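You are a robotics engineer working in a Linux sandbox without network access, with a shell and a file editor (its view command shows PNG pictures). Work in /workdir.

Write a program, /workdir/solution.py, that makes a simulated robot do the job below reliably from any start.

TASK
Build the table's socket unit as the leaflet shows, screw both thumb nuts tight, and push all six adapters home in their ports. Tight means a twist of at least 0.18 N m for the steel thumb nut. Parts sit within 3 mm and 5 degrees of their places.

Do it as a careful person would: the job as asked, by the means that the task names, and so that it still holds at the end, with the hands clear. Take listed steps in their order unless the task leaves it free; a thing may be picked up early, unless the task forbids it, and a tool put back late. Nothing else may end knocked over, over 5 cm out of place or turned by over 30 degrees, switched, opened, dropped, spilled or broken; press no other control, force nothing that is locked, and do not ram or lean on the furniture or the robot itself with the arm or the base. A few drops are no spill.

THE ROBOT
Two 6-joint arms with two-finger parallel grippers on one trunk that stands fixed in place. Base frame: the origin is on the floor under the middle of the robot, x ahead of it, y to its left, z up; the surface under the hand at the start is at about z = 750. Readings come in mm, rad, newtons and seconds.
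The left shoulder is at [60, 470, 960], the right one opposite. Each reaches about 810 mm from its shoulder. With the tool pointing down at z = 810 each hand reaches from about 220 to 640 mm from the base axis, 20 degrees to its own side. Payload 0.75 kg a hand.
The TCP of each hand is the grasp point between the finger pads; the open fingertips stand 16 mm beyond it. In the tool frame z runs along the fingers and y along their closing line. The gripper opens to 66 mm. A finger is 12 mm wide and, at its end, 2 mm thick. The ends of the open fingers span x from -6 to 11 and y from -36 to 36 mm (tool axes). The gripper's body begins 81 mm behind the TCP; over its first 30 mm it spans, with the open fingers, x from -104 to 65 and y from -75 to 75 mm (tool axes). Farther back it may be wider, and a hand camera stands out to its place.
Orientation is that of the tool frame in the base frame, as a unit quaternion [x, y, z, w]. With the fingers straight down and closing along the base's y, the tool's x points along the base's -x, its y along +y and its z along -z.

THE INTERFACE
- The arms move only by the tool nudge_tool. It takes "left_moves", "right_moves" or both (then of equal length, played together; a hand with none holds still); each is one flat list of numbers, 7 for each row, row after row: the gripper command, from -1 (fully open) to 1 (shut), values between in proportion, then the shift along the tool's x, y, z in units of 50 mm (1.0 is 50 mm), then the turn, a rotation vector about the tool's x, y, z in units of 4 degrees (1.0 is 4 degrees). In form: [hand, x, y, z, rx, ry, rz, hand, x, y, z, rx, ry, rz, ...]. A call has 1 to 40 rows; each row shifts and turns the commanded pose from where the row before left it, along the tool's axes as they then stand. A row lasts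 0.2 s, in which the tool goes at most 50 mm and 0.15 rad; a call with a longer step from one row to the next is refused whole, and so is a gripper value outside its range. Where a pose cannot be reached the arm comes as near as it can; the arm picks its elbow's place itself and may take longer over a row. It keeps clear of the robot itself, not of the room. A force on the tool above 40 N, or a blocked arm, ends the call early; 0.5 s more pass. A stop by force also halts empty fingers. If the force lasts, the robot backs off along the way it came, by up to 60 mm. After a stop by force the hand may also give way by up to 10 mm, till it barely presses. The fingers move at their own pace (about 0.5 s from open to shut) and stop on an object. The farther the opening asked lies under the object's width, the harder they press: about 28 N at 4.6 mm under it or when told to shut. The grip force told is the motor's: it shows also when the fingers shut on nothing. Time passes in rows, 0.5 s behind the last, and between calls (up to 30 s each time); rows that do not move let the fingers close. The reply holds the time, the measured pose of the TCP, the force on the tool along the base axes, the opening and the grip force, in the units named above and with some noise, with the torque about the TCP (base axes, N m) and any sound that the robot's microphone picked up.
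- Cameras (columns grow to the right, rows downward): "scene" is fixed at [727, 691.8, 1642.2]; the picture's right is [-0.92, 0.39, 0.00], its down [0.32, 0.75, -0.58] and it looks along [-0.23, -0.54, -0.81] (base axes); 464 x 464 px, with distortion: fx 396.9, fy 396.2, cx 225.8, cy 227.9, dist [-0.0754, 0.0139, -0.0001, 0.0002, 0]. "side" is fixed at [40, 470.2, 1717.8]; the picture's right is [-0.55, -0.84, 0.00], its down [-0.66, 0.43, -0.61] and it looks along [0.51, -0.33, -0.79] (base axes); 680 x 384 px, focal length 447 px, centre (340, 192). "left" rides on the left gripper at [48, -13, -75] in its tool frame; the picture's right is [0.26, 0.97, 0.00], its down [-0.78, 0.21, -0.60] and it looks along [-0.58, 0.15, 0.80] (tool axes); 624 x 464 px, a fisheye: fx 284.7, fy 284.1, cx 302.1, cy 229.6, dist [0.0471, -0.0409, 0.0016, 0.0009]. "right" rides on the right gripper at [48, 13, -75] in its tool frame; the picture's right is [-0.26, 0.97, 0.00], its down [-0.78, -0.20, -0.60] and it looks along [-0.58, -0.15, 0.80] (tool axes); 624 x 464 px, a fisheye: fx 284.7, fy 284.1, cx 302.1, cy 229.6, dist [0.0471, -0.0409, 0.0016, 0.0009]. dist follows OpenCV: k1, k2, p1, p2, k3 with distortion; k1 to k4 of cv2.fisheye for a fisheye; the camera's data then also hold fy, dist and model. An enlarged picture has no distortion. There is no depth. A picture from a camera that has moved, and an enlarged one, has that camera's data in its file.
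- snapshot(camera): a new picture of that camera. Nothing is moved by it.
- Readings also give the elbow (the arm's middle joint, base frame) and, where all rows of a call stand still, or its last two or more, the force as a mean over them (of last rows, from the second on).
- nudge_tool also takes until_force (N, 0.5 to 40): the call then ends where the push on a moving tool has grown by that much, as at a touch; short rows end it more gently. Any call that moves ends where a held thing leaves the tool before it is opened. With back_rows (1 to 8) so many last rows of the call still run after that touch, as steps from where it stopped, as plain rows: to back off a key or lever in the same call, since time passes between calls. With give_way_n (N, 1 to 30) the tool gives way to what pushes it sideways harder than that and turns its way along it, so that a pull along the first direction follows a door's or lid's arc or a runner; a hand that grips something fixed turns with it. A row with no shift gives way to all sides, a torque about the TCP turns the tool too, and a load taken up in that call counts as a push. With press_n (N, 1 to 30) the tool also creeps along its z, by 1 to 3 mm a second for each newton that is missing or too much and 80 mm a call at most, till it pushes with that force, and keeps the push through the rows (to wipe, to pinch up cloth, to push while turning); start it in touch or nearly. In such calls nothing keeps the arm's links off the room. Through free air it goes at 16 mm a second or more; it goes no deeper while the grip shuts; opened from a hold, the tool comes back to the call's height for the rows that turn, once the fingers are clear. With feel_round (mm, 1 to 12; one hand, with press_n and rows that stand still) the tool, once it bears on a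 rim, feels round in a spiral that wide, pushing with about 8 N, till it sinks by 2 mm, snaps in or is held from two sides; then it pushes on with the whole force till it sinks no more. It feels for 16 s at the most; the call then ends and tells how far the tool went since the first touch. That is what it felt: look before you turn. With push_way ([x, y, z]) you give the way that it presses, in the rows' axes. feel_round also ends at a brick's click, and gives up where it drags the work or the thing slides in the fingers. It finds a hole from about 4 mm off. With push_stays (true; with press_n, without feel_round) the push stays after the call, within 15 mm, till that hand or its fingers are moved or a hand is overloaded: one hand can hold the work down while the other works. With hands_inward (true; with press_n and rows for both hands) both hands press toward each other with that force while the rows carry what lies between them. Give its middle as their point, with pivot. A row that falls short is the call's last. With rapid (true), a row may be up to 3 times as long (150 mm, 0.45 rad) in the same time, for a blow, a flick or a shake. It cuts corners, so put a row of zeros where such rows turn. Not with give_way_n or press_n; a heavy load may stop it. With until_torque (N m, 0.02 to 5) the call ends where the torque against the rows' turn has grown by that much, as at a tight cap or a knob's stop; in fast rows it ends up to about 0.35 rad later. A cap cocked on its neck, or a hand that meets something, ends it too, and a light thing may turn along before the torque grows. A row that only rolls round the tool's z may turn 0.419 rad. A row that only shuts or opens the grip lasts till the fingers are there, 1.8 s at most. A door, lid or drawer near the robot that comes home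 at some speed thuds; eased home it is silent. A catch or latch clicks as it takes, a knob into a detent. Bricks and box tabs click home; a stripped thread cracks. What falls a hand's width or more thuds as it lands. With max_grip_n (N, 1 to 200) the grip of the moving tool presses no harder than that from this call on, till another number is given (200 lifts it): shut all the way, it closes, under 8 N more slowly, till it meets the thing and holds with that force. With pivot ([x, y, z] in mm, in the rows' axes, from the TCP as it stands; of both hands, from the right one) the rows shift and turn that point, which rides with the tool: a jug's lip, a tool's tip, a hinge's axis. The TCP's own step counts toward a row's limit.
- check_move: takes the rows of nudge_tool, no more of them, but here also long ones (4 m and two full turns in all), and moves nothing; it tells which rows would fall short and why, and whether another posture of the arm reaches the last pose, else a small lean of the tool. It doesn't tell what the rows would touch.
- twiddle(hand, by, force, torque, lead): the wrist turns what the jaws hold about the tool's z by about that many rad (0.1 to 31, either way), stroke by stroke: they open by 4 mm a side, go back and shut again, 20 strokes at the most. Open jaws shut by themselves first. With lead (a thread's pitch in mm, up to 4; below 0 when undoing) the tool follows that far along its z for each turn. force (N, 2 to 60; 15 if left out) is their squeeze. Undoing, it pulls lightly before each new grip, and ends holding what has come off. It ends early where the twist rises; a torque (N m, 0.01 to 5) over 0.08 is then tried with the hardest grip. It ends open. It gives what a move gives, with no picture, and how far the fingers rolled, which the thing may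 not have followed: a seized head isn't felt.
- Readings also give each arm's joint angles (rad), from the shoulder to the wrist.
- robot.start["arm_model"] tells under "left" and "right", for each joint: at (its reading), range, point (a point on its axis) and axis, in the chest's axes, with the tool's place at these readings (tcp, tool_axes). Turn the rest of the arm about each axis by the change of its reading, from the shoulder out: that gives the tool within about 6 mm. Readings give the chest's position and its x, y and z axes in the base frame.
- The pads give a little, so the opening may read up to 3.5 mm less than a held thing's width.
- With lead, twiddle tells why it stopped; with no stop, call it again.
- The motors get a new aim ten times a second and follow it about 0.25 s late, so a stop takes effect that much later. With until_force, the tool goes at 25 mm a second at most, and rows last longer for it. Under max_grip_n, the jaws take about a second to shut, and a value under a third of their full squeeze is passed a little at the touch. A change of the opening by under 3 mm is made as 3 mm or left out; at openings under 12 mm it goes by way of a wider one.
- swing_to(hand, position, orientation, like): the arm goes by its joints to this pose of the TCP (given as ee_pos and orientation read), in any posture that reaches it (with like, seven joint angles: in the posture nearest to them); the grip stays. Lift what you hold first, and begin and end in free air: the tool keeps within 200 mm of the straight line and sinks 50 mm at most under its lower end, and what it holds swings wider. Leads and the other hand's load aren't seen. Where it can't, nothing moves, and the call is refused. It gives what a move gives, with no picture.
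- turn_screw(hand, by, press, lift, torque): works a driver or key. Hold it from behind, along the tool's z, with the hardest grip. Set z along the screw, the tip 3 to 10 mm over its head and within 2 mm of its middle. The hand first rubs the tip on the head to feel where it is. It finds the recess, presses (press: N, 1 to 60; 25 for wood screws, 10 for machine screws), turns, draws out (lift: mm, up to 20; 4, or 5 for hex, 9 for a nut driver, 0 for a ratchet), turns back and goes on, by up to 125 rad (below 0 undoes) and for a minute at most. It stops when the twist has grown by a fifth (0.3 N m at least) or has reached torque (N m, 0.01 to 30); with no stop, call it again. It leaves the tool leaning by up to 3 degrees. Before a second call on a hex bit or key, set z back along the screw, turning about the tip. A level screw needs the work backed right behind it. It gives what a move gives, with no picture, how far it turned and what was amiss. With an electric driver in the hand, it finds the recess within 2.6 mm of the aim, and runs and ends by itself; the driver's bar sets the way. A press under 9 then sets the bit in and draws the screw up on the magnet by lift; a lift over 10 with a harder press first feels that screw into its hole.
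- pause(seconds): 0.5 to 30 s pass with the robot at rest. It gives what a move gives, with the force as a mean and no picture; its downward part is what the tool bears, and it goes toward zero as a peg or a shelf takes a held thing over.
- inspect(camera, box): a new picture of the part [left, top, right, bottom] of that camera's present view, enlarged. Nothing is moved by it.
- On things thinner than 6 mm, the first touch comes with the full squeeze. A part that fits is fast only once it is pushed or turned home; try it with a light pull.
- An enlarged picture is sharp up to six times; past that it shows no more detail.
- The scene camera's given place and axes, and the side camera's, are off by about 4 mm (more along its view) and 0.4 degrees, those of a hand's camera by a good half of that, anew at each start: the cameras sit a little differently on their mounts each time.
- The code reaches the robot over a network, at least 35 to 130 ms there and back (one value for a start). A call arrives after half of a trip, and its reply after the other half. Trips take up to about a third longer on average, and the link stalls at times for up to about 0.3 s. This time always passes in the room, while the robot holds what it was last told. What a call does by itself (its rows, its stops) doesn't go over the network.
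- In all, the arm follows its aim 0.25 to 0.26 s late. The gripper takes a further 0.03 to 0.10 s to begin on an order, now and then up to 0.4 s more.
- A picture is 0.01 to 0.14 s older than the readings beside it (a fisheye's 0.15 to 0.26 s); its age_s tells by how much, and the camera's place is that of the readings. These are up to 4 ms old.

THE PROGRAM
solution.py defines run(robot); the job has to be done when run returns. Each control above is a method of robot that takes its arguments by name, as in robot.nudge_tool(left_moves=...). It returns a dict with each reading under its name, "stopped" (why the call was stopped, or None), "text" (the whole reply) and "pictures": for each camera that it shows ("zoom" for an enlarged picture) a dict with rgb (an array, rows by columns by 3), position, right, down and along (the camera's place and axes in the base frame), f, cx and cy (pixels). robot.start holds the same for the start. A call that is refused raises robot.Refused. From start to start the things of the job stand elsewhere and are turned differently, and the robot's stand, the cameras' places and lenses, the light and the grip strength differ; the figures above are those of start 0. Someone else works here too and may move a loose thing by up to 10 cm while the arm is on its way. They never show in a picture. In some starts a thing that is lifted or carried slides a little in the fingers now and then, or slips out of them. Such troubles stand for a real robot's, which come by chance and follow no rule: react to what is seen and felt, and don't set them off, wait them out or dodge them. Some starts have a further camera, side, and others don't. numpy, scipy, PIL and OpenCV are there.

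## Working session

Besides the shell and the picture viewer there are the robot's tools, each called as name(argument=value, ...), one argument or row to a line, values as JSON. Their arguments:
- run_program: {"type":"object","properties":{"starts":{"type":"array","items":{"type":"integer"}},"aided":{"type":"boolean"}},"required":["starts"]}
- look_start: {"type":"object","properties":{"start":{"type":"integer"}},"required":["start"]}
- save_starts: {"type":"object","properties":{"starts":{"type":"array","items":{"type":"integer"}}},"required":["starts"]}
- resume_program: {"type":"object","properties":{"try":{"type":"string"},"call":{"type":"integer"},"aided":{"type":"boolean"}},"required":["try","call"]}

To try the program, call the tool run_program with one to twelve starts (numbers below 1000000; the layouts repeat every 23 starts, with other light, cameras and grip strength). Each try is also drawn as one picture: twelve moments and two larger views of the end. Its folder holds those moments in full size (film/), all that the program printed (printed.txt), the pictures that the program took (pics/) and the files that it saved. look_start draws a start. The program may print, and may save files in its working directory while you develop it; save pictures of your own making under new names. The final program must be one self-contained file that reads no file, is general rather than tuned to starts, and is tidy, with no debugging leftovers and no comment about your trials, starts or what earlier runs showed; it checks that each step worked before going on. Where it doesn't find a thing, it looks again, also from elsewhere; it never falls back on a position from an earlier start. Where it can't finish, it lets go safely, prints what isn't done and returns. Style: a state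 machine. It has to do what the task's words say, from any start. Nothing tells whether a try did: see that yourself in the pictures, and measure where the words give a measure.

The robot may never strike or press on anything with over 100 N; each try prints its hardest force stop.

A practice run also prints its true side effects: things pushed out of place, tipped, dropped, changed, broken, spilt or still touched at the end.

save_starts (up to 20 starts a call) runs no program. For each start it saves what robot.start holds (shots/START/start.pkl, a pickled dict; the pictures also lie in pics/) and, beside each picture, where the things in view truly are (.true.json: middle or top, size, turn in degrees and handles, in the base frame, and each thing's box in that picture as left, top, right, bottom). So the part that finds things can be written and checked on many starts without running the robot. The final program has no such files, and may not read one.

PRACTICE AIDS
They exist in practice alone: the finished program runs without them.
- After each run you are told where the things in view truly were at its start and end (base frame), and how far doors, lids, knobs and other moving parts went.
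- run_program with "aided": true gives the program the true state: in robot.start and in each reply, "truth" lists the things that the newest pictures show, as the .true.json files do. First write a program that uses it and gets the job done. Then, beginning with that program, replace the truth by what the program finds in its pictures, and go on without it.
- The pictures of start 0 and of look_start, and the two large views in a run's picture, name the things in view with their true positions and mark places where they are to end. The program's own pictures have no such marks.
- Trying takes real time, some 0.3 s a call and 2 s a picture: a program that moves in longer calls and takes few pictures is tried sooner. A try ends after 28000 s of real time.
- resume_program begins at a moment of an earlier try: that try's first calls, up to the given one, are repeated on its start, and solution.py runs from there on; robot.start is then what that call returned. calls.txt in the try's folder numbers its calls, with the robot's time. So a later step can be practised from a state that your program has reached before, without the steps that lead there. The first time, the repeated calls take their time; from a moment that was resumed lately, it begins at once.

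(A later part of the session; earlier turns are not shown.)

```bash
cd /workdir && ls && wc -l src/*.py dev/*.py && cat src/00_head.py src/10_geometry.py src/20_shapes.py
```

```text
build.py
dev
lt.py
montage.py
pics
runs
shots
solution.py
src
start0
v
    10 src/00_head.py
   115 src/10_geometry.py
   240 src/20_shapes.py
   240 src/30_vision.py
    95 src/35_search.py
   347 src/40_arm.py
   133 src/50_room.py
   114 src/55_things.py
   121 src/60_plan.py
   141 src/70_bench.py
   191 src/80_hands.py
    89 src/90_job.py
    60 dev/ba.py
    11 dev/c1.py
    77 dev/dl.py
    30 dev/dv.py
    51 dev/ex.py
    38 dev/fr.py
     6 dev/fr2.py
    43 dev/g1.py
    43 dev/g2.py
    16 dev/h1.py
    15 dev/h2.py
   109 dev/hz.py
    31 dev/k1.py
    15 dev/k2.py
    14 dev/k3.py
     9 dev/k4.py
    10 dev/k5.py
    11 dev/k6.py
    13 dev/lg.py
    22 dev/m1.py
    37 dev/m2.py
    27 dev/m3.py
    39 dev/meas.py
    29 dev/mock.py
    13 dev/p1.py
    13 dev/p2.py
    11 dev/s1.py
     7 dev/show.py
  1858 dev/sol.py
    10 dev/sp.py
    20 dev/t1.py
    40 dev/t2.py
    39 dev/t3.py
    12 dev/t4.py
     3 dev/t5.py
    18 dev/t6.py
    14 dev/t7.py
    87 dev/tr.py
    40 dev/world.py
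  4777 total
"""Builds the table socket unit."""
import itertools
from collections import namedtuple

import cv2
import numpy as np
from numpy.lib.stride_tricks import sliding_window_view
from scipy.optimize import least_squares
from scipy.spatial import ConvexHull
from scipy.spatial.transform import Rotation
# ---------------------------------------------------------------- geometry

X, Y, Z = np.eye(3)
rad = np.radians


def rot(vector):
    return cv2.Rodrigues(np.asarray(vector, float))[0]


def rotvec(matrix):
    return Rotation.from_matrix(matrix[:3, :3]).as_rotvec()


def frame(rotation=None, origin=(0, 0, 0)):
    pose = np.eye(4)
    if rotation is not None:
        pose[:3, :3] = rotation
    pose[:3, 3] = origin
    return pose


def shift(x=0.0, y=0.0, z=0.0):
    return frame(None, (x, y, z))


def turn(axis, angle):
    return frame(rot(np.asarray(axis) * angle))


def inverse(pose):
    return frame(pose[:3, :3].T, -pose[:3, :3].T @ pose[:3, 3])


def apply(pose, points):
    return np.asarray(points, float) @ pose[:3, :3].T + pose[:3, 3]


def moved(pose, step):
    """The pose carried along a step given in the outer axes."""
    return shift(*step) @ pose


def unit(vector):
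    return vector / (np.linalg.norm(vector, axis=-1, keepdims=True) + 1e-12)


def norm(vector):
    return float(np.linalg.norm(vector))


def wrap(angle):
    return (angle + np.pi) % (2 * np.pi) - np.pi


def heading(vector):
    return np.arctan2(vector[1], vector[0])


def angle_between(a, b):
    return float(np.arccos(np.clip(unit(a) @ unit(b), -1, 1)))


def small_move(twist):
    """The pose change for six numbers: a rotation vector, then a shift."""
    return frame(rot(twist[:3]), twist[3:])


def twist_of(pose):
    return np.r_[rotvec(pose), pose[:3, 3]]


def adjoint(pose):
    """Carries twists from the pose's own axes into the outer ones."""
    rotation, (x, y, z) = pose[:3, :3], pose[:3, 3]
    out = np.zeros((6, 6))
    out[:3, :3] = out[3:, 3:] = rotation
    out[3:, :3] = np.array([[0, -z, y], [z, 0, -x], [-y, x, 0]]) @ rotation
    return out


def spread(pose, degrees, mm):
    """Covariance, in the outer axes, of an error about and along a pose's own axes."""
    columns = adjoint(pose) * np.r_[rad(degrees) * np.ones(3), mm * np.ones(3)]
    return columns @ columns.T


def carried(pose, covariance):
    columns = adjoint(pose)
    return columns @ covariance @ columns.T


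def between(a, b, part):
    """The pose that lies this part of the way from a to b."""
    step = inverse(a) @ b
    return a @ frame(rot(rotvec(step) * part), step[:3, 3] * part)


def box_corners(low, high):
    return np.array(list(itertools.product(*zip(low, high))), float)


def hull_planes(points, margin=0.0):
    """Rows (normal, offset) of the convex hull; inside, normal . x + offset < 0."""
    planes = np.unique(np.round(ConvexHull(points).equations, 5), axis=0)
    planes[:, 3] -= margin
    return planes


def box_planes(low, high):
    return np.r_[np.c_[-np.eye(3), low], np.c_[np.eye(3), -np.asarray(high, float)]]


def planes_in(pose, planes):
    return planes @ inverse(pose)
# ---------------------------------------------------------------- shapes of the things

HUES = {"red": 358, "orange": 24, "yellow": 48, "green": 128, "blue": 218}
TINTS = ["any", "dark", "light", *HUES]
WAYS = np.array([(np.cos(angle), np.sin(angle)) for angle in np.arange(16) * np.pi / 8])


class Shape:
    """A thing as the cameras see it: points along its edges, and the solids that hide them."""

    def __init__(self, spacing):
        self.spacing = spacing
        self.solids = []
        self.boxes = []
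        self._rows, self._corners = [], []

    def _add(self, point, along, face_a, face_b, radius, flat, tint):
        self._rows.append(np.r_[point, unit(along), face_a, face_b, radius, flat, TINTS.index(tint)])

    def edge(self, a, b, face_a, face_b, tint="any", radius=0.0, flat=False, trim=0.0):
        """An edge between two faces. A flat one is the border of a mark: face_b points out of it."""
        a, b = np.array(a, float), np.array(b, float)
        a, b = a + trim * unit(b - a), b - trim * unit(b - a)
        count = max(2, round(norm(b - a) / self.spacing))
        for k in range(count):
            self._add(a + (b - a) * (k + 0.5) / count, b - a, face_a, face_b, radius, flat, tint)

    def mark(self, x, y, half_x, half_y, z, tint="any", trim=0.3):
        """A rectangle on a face that looks up."""
        for side in (-1, 1):
            self.edge((x - half_x, y + side * half_y, z), (x + half_x, y + side * half_y, z),
                      Z, side * Y, tint, flat=True, trim=trim)
            self.edge((x + side * half_x, y - half_y, z), (x + side * half_x, y + half_y, z),
                      Z, side * X, tint, flat=True, trim=trim)

    def ring(self, x, y, z, radius, tint="any", count=12, face=Z, flat=True):
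        for angle in np.arange(count) * 2 * np.pi / count:
            out = np.array([np.cos(angle), np.sin(angle), 0])
            self._add(np.array([x, y, z]) + radius * out, np.cross(Z, out), face, out, 0, flat, tint)

    def rod(self, x, y, z0, z1, radius, tint="any", solid=True):
        """The two outlines of an upright cylinder."""
        for side in (-1, 1):
            self.edge((x, y, z0), (x, y, z1), 0 * Z, 0 * Z, tint, radius=side * radius)
        if solid:
            self.solid((x - 0.7 * radius, y - 0.7 * radius, z0), (x + 0.7 * radius, y + 0.7 * radius, z1))

    def band(self, width, depth, z0, z1, radius, tint):
        """A stripe round an upright box of that tint."""
        x, y = width / 2, depth / 2
        for (z, out), side in itertools.product(((z0, Z), (z1, -Z)), (-1, 1)):
            self.edge((radius - x, side * y, z), (x - radius, side * y, z), side * Y, out, tint, flat=True)
            self.edge((side * x, radius - y, z), (side * x, y - radius, z), side * X, out, tint, flat=True)

    def solid(self, low, high):
        self.solids.append(box_planes(np.add(low, 0.05), np.subtract(high, 0.05)))

    def block(self, low, high, tint="any", radius=0.0, foot=True):
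        """A box whose edges are rounded by radius."""
        limits = np.array([np.add(low, radius), np.subtract(high, radius)], float)
        for along in range(3):
            first, second = (along + 1) % 3, (along + 2) % 3
            for i, j in itertools.product((0, 1), repeat=2):
                face_a, face_b = np.eye(3)[first] * (2 * i - 1), np.eye(3)[second] * (2 * j - 1)
                if foot or min(face_a[2], face_b[2]) >= 0:
                    ends = limits.copy()
                    ends[:, first], ends[:, second] = limits[i, first], limits[j, second]
                    self.edge(ends[0], ends[1], face_a, face_b, tint, radius, trim=0.5)
        for signs in itertools.product((-1, 1), (-1, 1), (-1, 1) if foot else (1,)):
            if radius > 2:
                middle = np.where(np.array(signs) < 0, *limits)
                self._corners.append(np.r_[middle, signs, radius, TINTS.index(tint)])
        self.solid(np.add(low, 0.45 * radius), np.subtract(high, 0.45 * radius))
        self.boxes.append((np.array(low, float), np.array(high, float)))

    def done(self):
        rows = np.array(self._rows)
        self.points, self.along = rows[:, 0:3], rows[:, 3:6]
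        self.face_a, self.face_b = rows[:, 6:9], rows[:, 9:12]
        self.radius, self.flat, self.tint = rows[:, 12], rows[:, 13] > 0, rows[:, 14].astype(int)
        self.corners = np.reshape(self._corners, (-1, 8))
        return self

    def _round_corners(self, eye):
        view = unit(eye - self.corners[:, :3])[:, None]
        first = unit(np.cross(view, (0.3, 0.5, 0.8)))
        out = WAYS[:, :1] * first + WAYS[:, 1:] * np.cross(view, first)
        corner, way = np.nonzero((out * self.corners[:, None, 3:6] > 0).all(2))
        out, rows = out[corner, way], self.corners[corner]
        return (rows[:, :3] + rows[:, 6:7] * out, np.cross(view[corner, 0], out), out, rows[:, 7].astype(int),
                np.zeros(len(rows), bool))

    def seen_from(self, eye):
        """The edges that face an eye: points, their ways, outward ways, tints, and which are creases."""
        view = unit(eye - self.points)
        a, b = (self.face_a * view).sum(1), (self.face_b * view).sum(1)
        rod = ~self.face_a.any(1)
        crease = (a > 0) & (b > 0) & ~self.flat
        keep = np.where(self.flat, a > 0.12, np.maximum(a, b) > 0.03) | rod
        keep &= ~(crease & (self.radius > 1.0))
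        out = np.cross(self.along, view)
        keep &= np.arange(len(keep)) * 0.618 % 1 < 1.15 * np.linalg.norm(out, axis=1)
        out = unit(out)
        lean = np.where(self.flat[:, None], self.face_b, self.face_a + self.face_b)
        out *= np.where(rod, np.sign(self.radius), np.sign((out * lean).sum(1)))[:, None]
        offset = np.where(crease[:, None], unit(lean), out)
        points = self.points + offset * np.abs(self.radius)[:, None]
        rows = points[keep], self.along[keep], out[keep], self.tint[keep], crease[keep]
        return tuple(map(np.concatenate, zip(rows, self._round_corners(eye)))) if len(self.corners) else rows


def hidden(eye, points, solids):
    """Which points have one of the convex solids between them and the eye."""
    out = np.zeros(len(points), bool)
    for planes in solids:
        at_point = points @ planes[:, :3].T + planes[:, 3]
        slope = (planes[:, :3] @ eye + planes[:, 3]) - at_point
        crossing = -at_point / np.where(np.abs(slope) < 1e-9, 1e-9, slope)
        enter = np.where(slope < 0, crossing, 0).max(1)
        leave = np.where(slope < 0, 1, crossing).min(1)
        out |= np.maximum(enter, 0) < np.minimum(leave, 1)
    return out


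# The housing's axes: origin on the table under its middle, x toward the orange bay, z up.
BAYS = {"black": -110.7, "white": -70.8, "red": -21.9, "blue": 18.0, "green": 48.9, "yellow": 79.8,
        "orange": 110.7}
MODULE_WIDTH = {colour: 45.0 if colour in ("white", "red") else 27.0 for colour in BAYS}
BAY_FLOOR, RIM, STUD_X, COLLAR_TOP, ROOF_TOP, STUD_TOP = 8.0, 25.1, 142.9, 37.5, 42.5, 59.6
LABEL_Y, LABEL_Z = -38.15, 3.6


def housing_shape(bays=True):
    shape = Shape(4.0)
    shape.block((-162.4, -44.8, 0), (162.4, 44.8, 3.3), foot=False)
    shape.block((-153.5, -26.15, 3.3), (153.5, 26.15, RIM), foot=False)
    for colour, x in BAYS.items():
        half = MODULE_WIDTH[colour] / 2
        if bays:
            shape.mark(x, 0, half + 0.7, 23.25, RIM)
        if colour != "black":
            shape.mark(x, LABEL_Y, half - 1.93, 5.1, LABEL_Z, "light" if colour == "white" else colour)
    for x in (-STUD_X, STUD_X):
        shape.rod(x, 0, RIM + 1, COLLAR_TOP, 7.0)
        shape.rod(x, 0, COLLAR_TOP + 4, STUD_TOP - 1, 3.0)
        shape.ring(x, 0, COLLAR_TOP, 7.0)
    return shape.done()


# A module's axes: origin in the middle of its foot, x along the row of bays.
MODULE_DEPTH, SHOULDER, MODULE_TOP, HEAD_DEPTH = 45.0, 30.0, 42.0, 39.0
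PORTS = {"blue": (6.9, 3.5), "green": (8.3, 3.4), "yellow": (7.2, 5.0)}
PIN_X = 9.5


def tint_of(colour):
    return colour if colour in HUES else "any"


def module_shape(colour):
    shape, x, y = Shape(1.5), MODULE_WIDTH[colour] / 2, MODULE_DEPTH / 2
    shape.block((-x, -y, 0), (x, y, SHOULDER), tint_of(colour), 1.8)
    shape.block((2 - x, -HEAD_DEPTH / 2, SHOULDER - 2), (x - 2, HEAD_DEPTH / 2, MODULE_TOP), tint_of(colour), 1.8, False)
    if colour in PORTS:
        shape.mark(0, 0, *PORTS[colour], MODULE_TOP)
    elif colour == "orange":
        shape.ring(0, 0, MODULE_TOP, 2.25, "dark")
    elif colour == "black":
        shape.ring(0, 0, MODULE_TOP + 0.3, 9.1, count=24)
        shape.ring(0, 0, MODULE_TOP + 2.2, 6.9, "red", 24)
    else:
        for side in (-1, 1):
            shape.ring(side * PIN_X, 0, MODULE_TOP, 2.9, "dark", 16)
    return shape.done()


# A plug's axes: origin in the middle of the face that meets the module, z up its body.
Plug = namedtuple("Plug", "width depth height tip")
PLUGS = {"white": Plug(36, 22, 42, 19), "red": Plug(36, 22, 42, 19), "blue": Plug(18, 9, 40, 9),
         "green": Plug(21, 11, 50, 9), "yellow": Plug(19, 17, 40, 13), "orange": Plug(16, 12, 36, 14)}
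CHARGERS = ("white", "red")


def plug_shape(colour):
    shape, (width, depth, height, tip) = Shape(1.3), PLUGS[colour]
    shape.block((-width / 2, -depth / 2, 0), (width / 2, depth / 2, height), tint_of(colour), 3.0)
    shape.band(width + 0.3, depth + 0.3, 0.74 * height - 0.85, 0.74 * height + 0.85, 3.0, tint_of(colour))
    if colour in CHARGERS:
        for side in (-1, 1):
            shape.rod(side * PIN_X, 0, 2.5 - tip, -1, 1.9)
    return shape.done()


# A thumb nut's axes: origin in the middle of its hub's underside, z up through the head.
NUT_RADIUS, NUT_HEIGHT, HUB_RADIUS, HUB_HEIGHT, BORE = 13.0, 16.0, 7.8, 4.5, 3.2


def nut_shape():
    shape = Shape(1.2)
    shape.rod(0, 0, HUB_HEIGHT + 1.5, NUT_HEIGHT - 1.5, NUT_RADIUS - 0.2)
    shape.rod(0, 0, 0.5, HUB_HEIGHT - 0.5, HUB_RADIUS)
    shape.ring(0, 0, NUT_HEIGHT, BORE, "dark", 28)
    shape.ring(0, 0, NUT_HEIGHT - 0.5, NUT_RADIUS - 0.6, count=36, flat=False)
    shape.ring(0, 0, HUB_HEIGHT + 0.5, NUT_RADIUS - 0.6, count=36, face=-Z, flat=False)
    shape.ring(0, 0, 0, HUB_RADIUS, count=20, face=-Z, flat=False)
    shape.boxes.append((np.array([-12.0, -12.0, 0.0]), np.array([12.0, 12.0, NUT_HEIGHT])))
    return shape.done()


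# The hood's axes: like the housing's, with the origin at the level of its lower edges.
HOOD_X, HOOD_Y, HOOD_TOP, HOOD_ROOF, HOOD_RIM = 156.6, 29.5, 20.7, 4.5, 9.0


def hood_shape():
    shape = Shape(3.0)
    shape.block((-HOOD_X, -HOOD_Y, HOOD_TOP - HOOD_ROOF), (HOOD_X, HOOD_Y, HOOD_TOP), foot=False)
    for side in (-1, 1):
        shape.edge((-HOOD_X, side * HOOD_Y, 0), (HOOD_X, side * HOOD_Y, 0), side * Y, -Z, "dark")
        shape.ring(side * STUD_X, 0, HOOD_TOP, 4.0, count=16)
    for colour, x in BAYS.items():
        shape.mark(x, 0, MODULE_WIDTH[colour] / 2 - 1, HEAD_DEPTH / 2 + 1, HOOD_TOP)
    shape.solids = []
    shape.solid((-HOOD_X, -HOOD_Y, 0), (HOOD_X, HOOD_Y, HOOD_TOP))
    shape.boxes = [(np.array([-HOOD_X, -HOOD_Y, 0]), np.array([HOOD_X, HOOD_Y, HOOD_TOP]))]
    return shape.done()


# One finger in the tool's axes, its y counted outward from half the opening.
FINGER_PIECES = [
    [(x, y, z) for xs, ys, z in (((-4.5, 5.5), (0, 2), 16), ((-20, 19), (4.5, 20), -39))
     for x in xs for y in ys],
    [(x, y, z) for xs, ys, z in (((-20, 19), (4.5, 20), -39), ((-24, 28), (5.5, 23), -50),
                                 ((-25, 29), (6, 23), -60), ((-19, 19), (7, 23), -81))
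     for x in xs for y in ys]]
FINGER_SOLIDS = [hull_planes(np.array(piece) * (1, side, 1), 1.5) for side in (-1, 1) for piece in FINGER_PIECES]


def finger_solids(opening):
    sides = (-1, -1, 1, 1)
    return [planes_in(shift(y=side * opening / 2), planes) for side, planes in zip(sides, FINGER_SOLIDS)]
```

```bash
cd /workdir && cat src/30_vision.py src/35_search.py
```

```text
# ---------------------------------------------------------------- pictures and edge fitting

class Picture:
    """One picture with its lens. Colours are scaled so that the table top is about (1, 1, 1)."""

    def __init__(self, data, table_colour=None):
        self.f, self.fy = data["f"], data.get("fy", data["f"])
        self.centre = np.array([data["cx"], data["cy"]], float)
        self.lens, self.dist = data.get("model"), data.get("dist")
        axes = np.c_[data["right"], data["down"], data["along"]]
        self.told_pose = frame(Rotation.from_matrix(axes).as_matrix(), data["position"])
        self.pose = self.told_pose
        self.doubt = spread(self.pose, 0.4, 5.0)
        self.blockers = []
        rgb = np.asarray(data["rgb"], np.float32)
        self.table_colour = self._grey(rgb) if table_colour is None else table_colour
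        self.rgb = cv2.GaussianBlur(rgb, (0, 0), 0.6) / self.table_colour
        self.size = np.array(rgb.shape[1::-1])

    @staticmethod
    def _grey(rgb):
        pixels = rgb[::4, ::4].reshape(-1, 3)
        top = pixels.max(1)
        pixels = pixels[(top - pixels.min(1) < 0.22 * top) & (top > 0.55 * np.percentile(top, 97))]
        return np.median(pixels, axis=0).astype(np.float32) if len(pixels) > 50 else np.float32([140] * 3)

    def project(self, points):
        """Pixels of points given in the camera's axes."""
        xy, z = points[..., :2], points[..., 2:]
        if self.lens == "fisheye":
            radius = np.linalg.norm(xy, axis=-1, keepdims=True) + 1e-9
            angle = np.arctan2(radius, z)
            flat = xy / radius * angle * np.polyval([*self.dist[::-1], 1], angle ** 2)
        else:
            flat = xy / np.maximum(z, 1e-3)
            if self.lens:
                flat = flat * np.polyval([*self.dist[1::-1], 1], np.minimum((flat ** 2).sum(-1, keepdims=True), 1))
        return self.centre + flat * (self.f, self.fy)

    def pixels(self, points):
        return self.project(apply(inverse(self.pose), points))

    def rays(self, pixels):
        """Directions of pixels, in the room's axes."""
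        flat = (np.asarray(pixels, float) - self.centre) / (self.f, self.fy)
        bent = np.linalg.norm(flat, axis=-1, keepdims=True) + 1e-9
        true = bent
        if self.lens:
            terms = [*(self.dist[::-1] if self.lens == "fisheye" else self.dist[1::-1]), 1]
            for _ in range(8):
                true = bent / np.polyval(terms, true ** 2)
        angle = true if self.lens == "fisheye" else np.arctan(true)
        return np.concatenate([flat / bent * np.sin(angle), np.cos(angle)], -1) @ self.pose[:3, :3].T

    def on_level(self, pixels, z):
        """Where pixels meet the level z."""
        rays, eye = self.rays(pixels), self.pose[:3, 3]
        return eye + rays * (z - eye[2]) / np.minimum(rays[..., 2:], -0.02)

    def inside(self, pixels, margin=3):
        ok = ((pixels > margin) & (pixels < self.size - 1 - margin)).all(-1)
        if self.lens == "fisheye":
            ok &= np.linalg.norm(pixels - self.centre, axis=-1) < 1.07 * self.f
        return ok

    def shows(self, points, solids=()):
        """Which points of the room lie in the picture with nothing known before them."""
        local = apply(inverse(self.pose), points)
        return ((local[:, 2] > 5) & self.inside(self.project(local))
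                & ~hidden(np.zeros(3), local, self.blockers) & ~hidden(self.pose[:3, 3], points, solids))

    def colours(self, pixels):
        grid = np.asarray(pixels, np.float32)
        flat = grid.reshape(-1, grid.shape[-2], 2)
        return cv2.remap(self.rgb, flat, None, cv2.INTER_LINEAR,
                         borderMode=cv2.BORDER_REPLICATE).reshape(*grid.shape[:-1], 3)


def hue_and_depth(rgb):
    """Hue in degrees, and how deep the colour is (0 for grey)."""
    shape = rgb.shape[:-1]
    hsv = cv2.cvtColor(np.ascontiguousarray(rgb, np.float32).reshape(1, -1, 3), cv2.COLOR_RGB2HSV)[0]
    return hsv[:, 0].reshape(shape), (hsv[:, 1] * hsv[:, 2] / (hsv[:, 2] + 0.08)).reshape(shape)


def likeness(hue, depth, colour):
    """From 0 to 1: how well a hue and depth fit one of the parts' colours."""
    width = 14 if colour in ("red", "orange", "yellow") else 32
    off = np.abs((hue - HUES[colour] + 180) % 360 - 180)
    return np.clip((width - off) / (0.35 * width), 0, 1) * np.clip((depth - 0.14) / 0.14, 0, 1)


def edge_candidates(picture, pixels, normals, tints, creases, window, count=4):
    """Steps in colour along each normal: their offsets in pixels, and their strengths from 0 to 1."""
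    step = 0.5 if window < 6 else 1.0
    reach = np.arange(-window - 3, window + 3.01, step)
    line = pixels[:, None] + reach[None, :, None] * normals[:, None]
    side = normals[:, None, ::-1] * (1.3, -1.3)
    profile = (picture.colours(line - side) + picture.colours(line) + picture.colours(line + side)) / 3
    near, far = round(1 / step), round(2 / step)
    size = profile.shape[1] - 2 * far
    middle, before, after = (profile[:, k:k + size] for k in (far, 0, 2 * far))
    change = np.linalg.norm(profile[:, far + near:far + near + size] - profile[:, far - near:far - near + size], axis=2)
    contrast = change / (0.035 + 0.06 * middle.mean(2))
    strength = contrast ** 2 / (1 + contrast ** 2)
    hue, depth = hue_and_depth(profile)
    for index in np.unique(tints):
        rows, tint = tints == index, TINTS[index]
        if tint in HUES:
            like = likeness(hue[rows], depth[rows], tint)
            inner, outer = like[:, :size], like[:, 2 * far:]
            strength[rows] *= 0.02 + inner * np.where(creases[rows, None], 0.7 * outer, 1 - 0.65 * outer)
        elif tint != "any":
            rises = after[rows].sum(2) > before[rows].sum(2)
            strength[rows] *= np.where(creases[rows, None] | (rises == (tint == "dark")), 1, 0.1)
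    left, mid, right = change[:, :-2], change[:, 1:-1], change[:, 2:]
    strength = np.where((mid > left) & (mid >= right), strength[:, 1:-1], 0)
    offsets = reach[far + 1:-far - 1] + 0.5 * step * (left - right) / np.minimum(left - 2 * mid + right, -1e-6)
    best = np.argsort(-strength, axis=1)[:, :count]
    return np.take_along_axis(offsets, best, 1), np.take_along_axis(strength, best, 1)


Fit = namedtuple("Fit", "pose doubt support count evidence")
Fit.__doc__ = """A fitted pose and its covariance, the share of the edges in view that were found,
their number, and the information that the picture alone gives."""
EDGE_NOISE = 1.5


def fit_shape(picture, shape, pose, doubt, solids=(), tries=40, widest=45.0):
    """Moves a shape from a guessed pose in the room till its edges lie on the picture's.

    doubt is the covariance of the guess against the camera; solids may hide parts of the shape."""
    to_camera = inverse(picture.pose)
    first = local = to_camera @ pose
    columns = np.linalg.cholesky(carried(to_camera, doubt) + np.diag([1e-12] * 3 + [1e-8] * 3))
    blockers = picture.blockers + [planes_in(to_camera, planes) for planes in solids]
    random = np.random.default_rng(0)
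    z, window = np.zeros(6), None
    for stage in range(6):
        eye = inverse(local)[:3, 3]
        points, along, out, tints, creases = shape.seen_from(eye)
        spots = apply(local, points)
        pixels = picture.project(spots)
        keep = (spots[:, 2] > 5) & picture.inside(pixels)
        keep[keep] = ~hidden(eye, points[keep], shape.solids)
        keep[keep] = ~hidden(np.zeros(3), spots[keep], blockers)
        if keep.sum() < 8:
            return Fit(pose, doubt, 0.0, 0, np.zeros((6, 6)))
        spots, pixels, tints, creases = spots[keep], pixels[keep], tints[keep], creases[keep]
        slope = np.stack([picture.project(spots + 0.01 * axis) - pixels for axis in (X, Y, Z)], -1) / 0.01
        way, outward = (np.einsum("nij,nj->ni", slope, v[keep] @ local[:3, :3].T) for v in (along, out))
        normals = unit(way[:, ::-1] * (1, -1))
        normals *= np.where((normals * outward).sum(1) < 0, -1, 1)[:, None]
        pull = np.einsum("ni,nij->nj", normals, slope)
        plain = np.c_[np.cross(spots, pull), pull]
        rows = plain @ columns
        if window is None:
            window = float(np.clip(2.2 * np.percentile(np.linalg.norm(rows, axis=1), 70), 3.0, widest))
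        offsets, strengths = edge_candidates(picture, pixels, normals, tints, creases, window)
        starts = np.zeros((1, 6))
        if window > 5 and stage < 2:
            scale = 1.0 if stage == 0 else window / (2.2 * np.percentile(np.linalg.norm(rows, axis=1), 70))
            starts = np.r_[starts, random.normal(size=(tries, 6)) * min(scale, 1.0)]
        step, weights = settle_edges(rows, offsets, strengths, z, starts, window)
        z = z + step
        local = small_move(columns @ z) @ first
        if window <= 3.0 and stage > 0 and np.abs(rows @ step).max() < 1.0:
            break
        window = max(3.0, window / 2.5)
    information = (rows.T * weights) @ rows / EDGE_NOISE ** 2
    left = columns @ np.linalg.inv(information + np.eye(6)) @ columns.T
    back = adjoint(to_camera)
    evidence = back.T @ ((plain.T * weights) @ plain) @ back / EDGE_NOISE ** 2
    return Fit(picture.pose @ local, carried(picture.pose, left), float(weights.mean()), len(weights), evidence)


def settle_edges(rows, offsets, strengths, z, starts, window):
    """From several starts, the step that lays most edge points on candidates, and each point's weight."""
    steps = starts.copy()
    products = (rows[:, :, None] * rows[:, None, :]).reshape(len(rows), 36)
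    blur = max(window / 3.5, 0.8)
    last = max(window / 12, 0.8)
    while True:
        for _ in range(4):
            miss = offsets[None] - (steps @ rows.T)[:, :, None]
            near = strengths[None] * np.exp(-0.5 * np.minimum((miss / blur) ** 2, 30))
            total = near.sum(2)
            weights = total / (total + 0.15)
            mean_miss = (near * miss).sum(2) / (total + 1e-9)
            noise = max(EDGE_NOISE, 1.5 * blur) ** 2
            normal = (weights @ products).reshape(-1, 6, 6) / noise + np.eye(6)
            pull = (weights * mean_miss) @ rows / noise - (z + steps)
            steps = steps + np.linalg.solve(normal, pull[:, :, None])[:, :, 0]
        scores = np.log1p(np.minimum(total, 1) / 0.3).sum(1) - 1.0 * ((z + steps) ** 2).sum(1)
        order = np.argsort(-scores)
        if blur <= last:
            return steps[order[0]], np.minimum(weights[order[0]] * 1.15, 1)
        steps = steps[order[:max(3, len(order) // 3)]]
        blur = max(blur / 1.8, last)


def colour_blobs(picture, colour, least=6):
    """Patches of one of the parts' colours: (middle pixel, area, pixels) for each."""
    if not hasattr(picture, "hues"):
        picture.hues = hue_and_depth(picture.rgb)
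    mask = (likeness(*picture.hues, colour) > 0.6).astype(np.uint8)
    count, labels, stats, middles = cv2.connectedComponentsWithStats(mask, connectivity=4)
    blobs = []
    for k in range(1, count):
        left, top, width, height, area = stats[k]
        if area >= least:
            rows, cols = np.nonzero(labels[top:top + height, left:left + width] == k)
            blobs.append((middles[k], area, np.c_[cols + left, rows + top]))
    return blobs


def label_rows(picture, table_z):
    """Guesses of the housing's pose from rows of coloured patches that are spaced like its labels."""
    patches = {}
    for colour in HUES:
        spots = [picture.on_level(middle, table_z + LABEL_Z) for middle, _, _ in colour_blobs(picture, colour)]
        patches[colour] = np.array([s[:2] for s in spots if 250 < s[0] < 850 and abs(s[1]) < 500]).reshape(-1, 2)
    guesses = []
    for one, two in itertools.combinations(sorted(HUES, key=BAYS.get), 2):
        for a, b in itertools.product(patches[one], patches[two]):
            way = (b - a) / (BAYS[two] - BAYS[one])
            if not 0.75 < norm(way) < 1.3:
                continue
            misses = [np.linalg.norm(spots - (a + way * (BAYS[colour] - BAYS[one])), axis=1).min(initial=99)
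                      for colour, spots in patches.items()]
            score = sum(max(0.0, 1 - miss / 9) for miss in misses)
            if score > 2.3:
                origin = (a + b) / 2 - unit(way) * (BAYS[one] + BAYS[two]) / 2
                pose = shift(*origin, table_z) @ turn(Z, heading(way)) @ shift(y=-LABEL_Y)
                guesses.append((score, pose))
    kept = []
    for _, pose in sorted(guesses, key=lambda guess: -guess[0]):
        if all(norm(pose[:2, 3] - other[:2, 3]) > 15 for other in kept):
            kept.append(pose)
    return kept[:3]
# ---------------------------------------------------------------- searching a picture for a shape

UNSEEN = 0.3


class Overhead:
    """A square of one level of the room, as a picture shows it, redrawn from straight above."""

    def __init__(self, picture, centre, half, step, solids=()):
        self.picture, self.centre, self.step = picture, np.asarray(centre, float), step
        self.half = int(np.ceil(half / step))
        xs = np.arange(-self.half, self.half + 1) * step
        self.points = self.centre + np.stack(np.broadcast_arrays(xs[None], xs[:, None], 0.0), -1)
        blur = 0.4 * step * picture.f / norm(self.centre - picture.pose[:3, 3])
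        source = cv2.GaussianBlur(picture.rgb, (0, 0), blur) if blur > 0.7 else picture.rgb
        self.rgb = cv2.remap(source, picture.pixels(self.points).astype(np.float32), None, cv2.INTER_LINEAR,
                             borderMode=cv2.BORDER_REPLICATE)
        coarse = self.points[::3, ::3]
        seen = picture.shows(coarse.reshape(-1, 3), solids).reshape(coarse.shape[:2])
        self.seen = np.kron(seen, np.ones((3, 3), bool))[:len(xs), :len(xs)]
        self._edges, self._responses = None, {}

    def cells(self, points):
        """Columns and rows at which points of the room appear."""
        eye = self.picture.pose[:3, 3]
        flat = eye + (points - eye) * (self.centre[2] - eye[2]) / (points[..., 2:] - eye[2])
        return (flat - self.centre)[..., :2] / self.step + self.half

    @staticmethod
    def _beside(image, way):
        carry = np.float32([[1, 0, -way[0]], [0, 1, -way[1]]])
        return cv2.warpAffine(image, carry, image.shape[1::-1], borderMode=cv2.BORDER_REPLICATE)

    def edges(self):
        """For each of the ways, how much each cell looks like an edge across it."""
        if self._edges is None:
            dx, dy = (cv2.Sobel(self.rgb, cv2.CV_32F, *order, ksize=3) / 4 for order in ((1, 0), (0, 1)))
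            xx, xy, yy = (dx * dx).sum(2), (dx * dy).sum(2), (dy * dy).sum(2)
            contrast = (xx + yy) / (0.035 + 0.06 * self.rgb.mean(2)) ** 2
            across = [(c * c * xx + 2 * c * s * xy + s * s * yy) / (xx + yy + 1e-9) for c, s in WAYS[:8]]
            self._edges = [(contrast / (1 + contrast) * share ** 4).astype(np.float32) for share in across]
        return self._edges * 2

    def response(self, tint, crease):
        """Like edges, for the edges of a thing of this tint."""
        if (tint, crease) not in self._responses:
            like = likeness(*hue_and_depth(self.rgb), tint) if tint in HUES else self.rgb.mean(2)
            maps = []
            for way, edge in zip(WAYS, self.edges()):
                inner, outer = self._beside(like, -1.5 * way), self._beside(like, 1.5 * way)
                if tint in HUES:
                    edge = edge * inner * (0.7 * outer if crease else 1 - 0.65 * outer)
                elif tint != "any" and not crease:
                    edge = edge * np.where((outer > inner) == (tint == "dark"), 1, 0.1)
                edge = edge.astype(np.float32)
                edge = np.maximum(edge, 0.8 * cv2.dilate(edge, np.ones((3, 3), np.uint8)))
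                maps.append(np.where(self.seen, edge, np.float32(UNSEEN)))
            self._responses[tint, crease] = np.array(maps)
        return self._responses[tint, crease]

    def search(self, shape, poses, reach, most=5):
        """Slides a shape from each of the poses by up to reach; returns the best scores, each with its pose."""
        eye, span = self.picture.pose[:3, 3], int(reach / self.step)
        found = []
        for pose in poses:
            own_eye = apply(inverse(pose), eye)
            rows = shape.seen_from(own_eye)
            every = max(1, len(rows[0]) // 130)
            points, along, out, tints, creases = (row[::every] for row in rows)
            spots = apply(pose, points)
            cells = self.cells(spots)
            way, outward = (self.cells(spots + 0.1 * v @ pose[:3, :3].T) - cells for v in (along, out))
            normals = way[:, ::-1] * (1, -1)
            normals *= np.where((normals * outward).sum(1) < 0, -1, 1)[:, None]
            ways = (normals @ WAYS.T).argmax(1)
            cols, lines = np.round(cells).astype(int).T - span
            keep = (np.minimum(cols, lines) >= 0) & (np.maximum(cols, lines) <= 2 * (self.half - span))
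            keep &= ~hidden(own_eye, points, shape.solids)
            if keep.sum() < 12:
                continue
            scores = np.zeros((2 * span + 1,) * 2, np.float32)
            for tint, crease in set(zip(tints[keep], creases[keep])):
                these = keep & (tints == tint) & (creases == crease)
                windows = sliding_window_view(self.response(TINTS[tint], crease), scores.shape, (1, 2))
                scores += windows[ways[these], lines[these], cols[these]].sum(0)
            line, col = np.unravel_index(scores.argmax(), scores.shape)
            scale = (spots[:, 2].mean() - eye[2]) / (self.centre[2] - eye[2])
            step = np.array([col - span, line - span, 0]) * self.step * scale
            found.append((float(scores.max() / keep.sum()), moved(pose, step)))
        best = []
        for score, pose in sorted(found, key=lambda entry: -entry[0]):
            if len(best) < most and all(norm(rotvec(inverse(pose) @ other)) > rad(13)
                                        or norm(pose[:3, 3] - other[:3, 3]) > 6 * self.step for _, other in best):
                best.append((score, pose))
        return best
```

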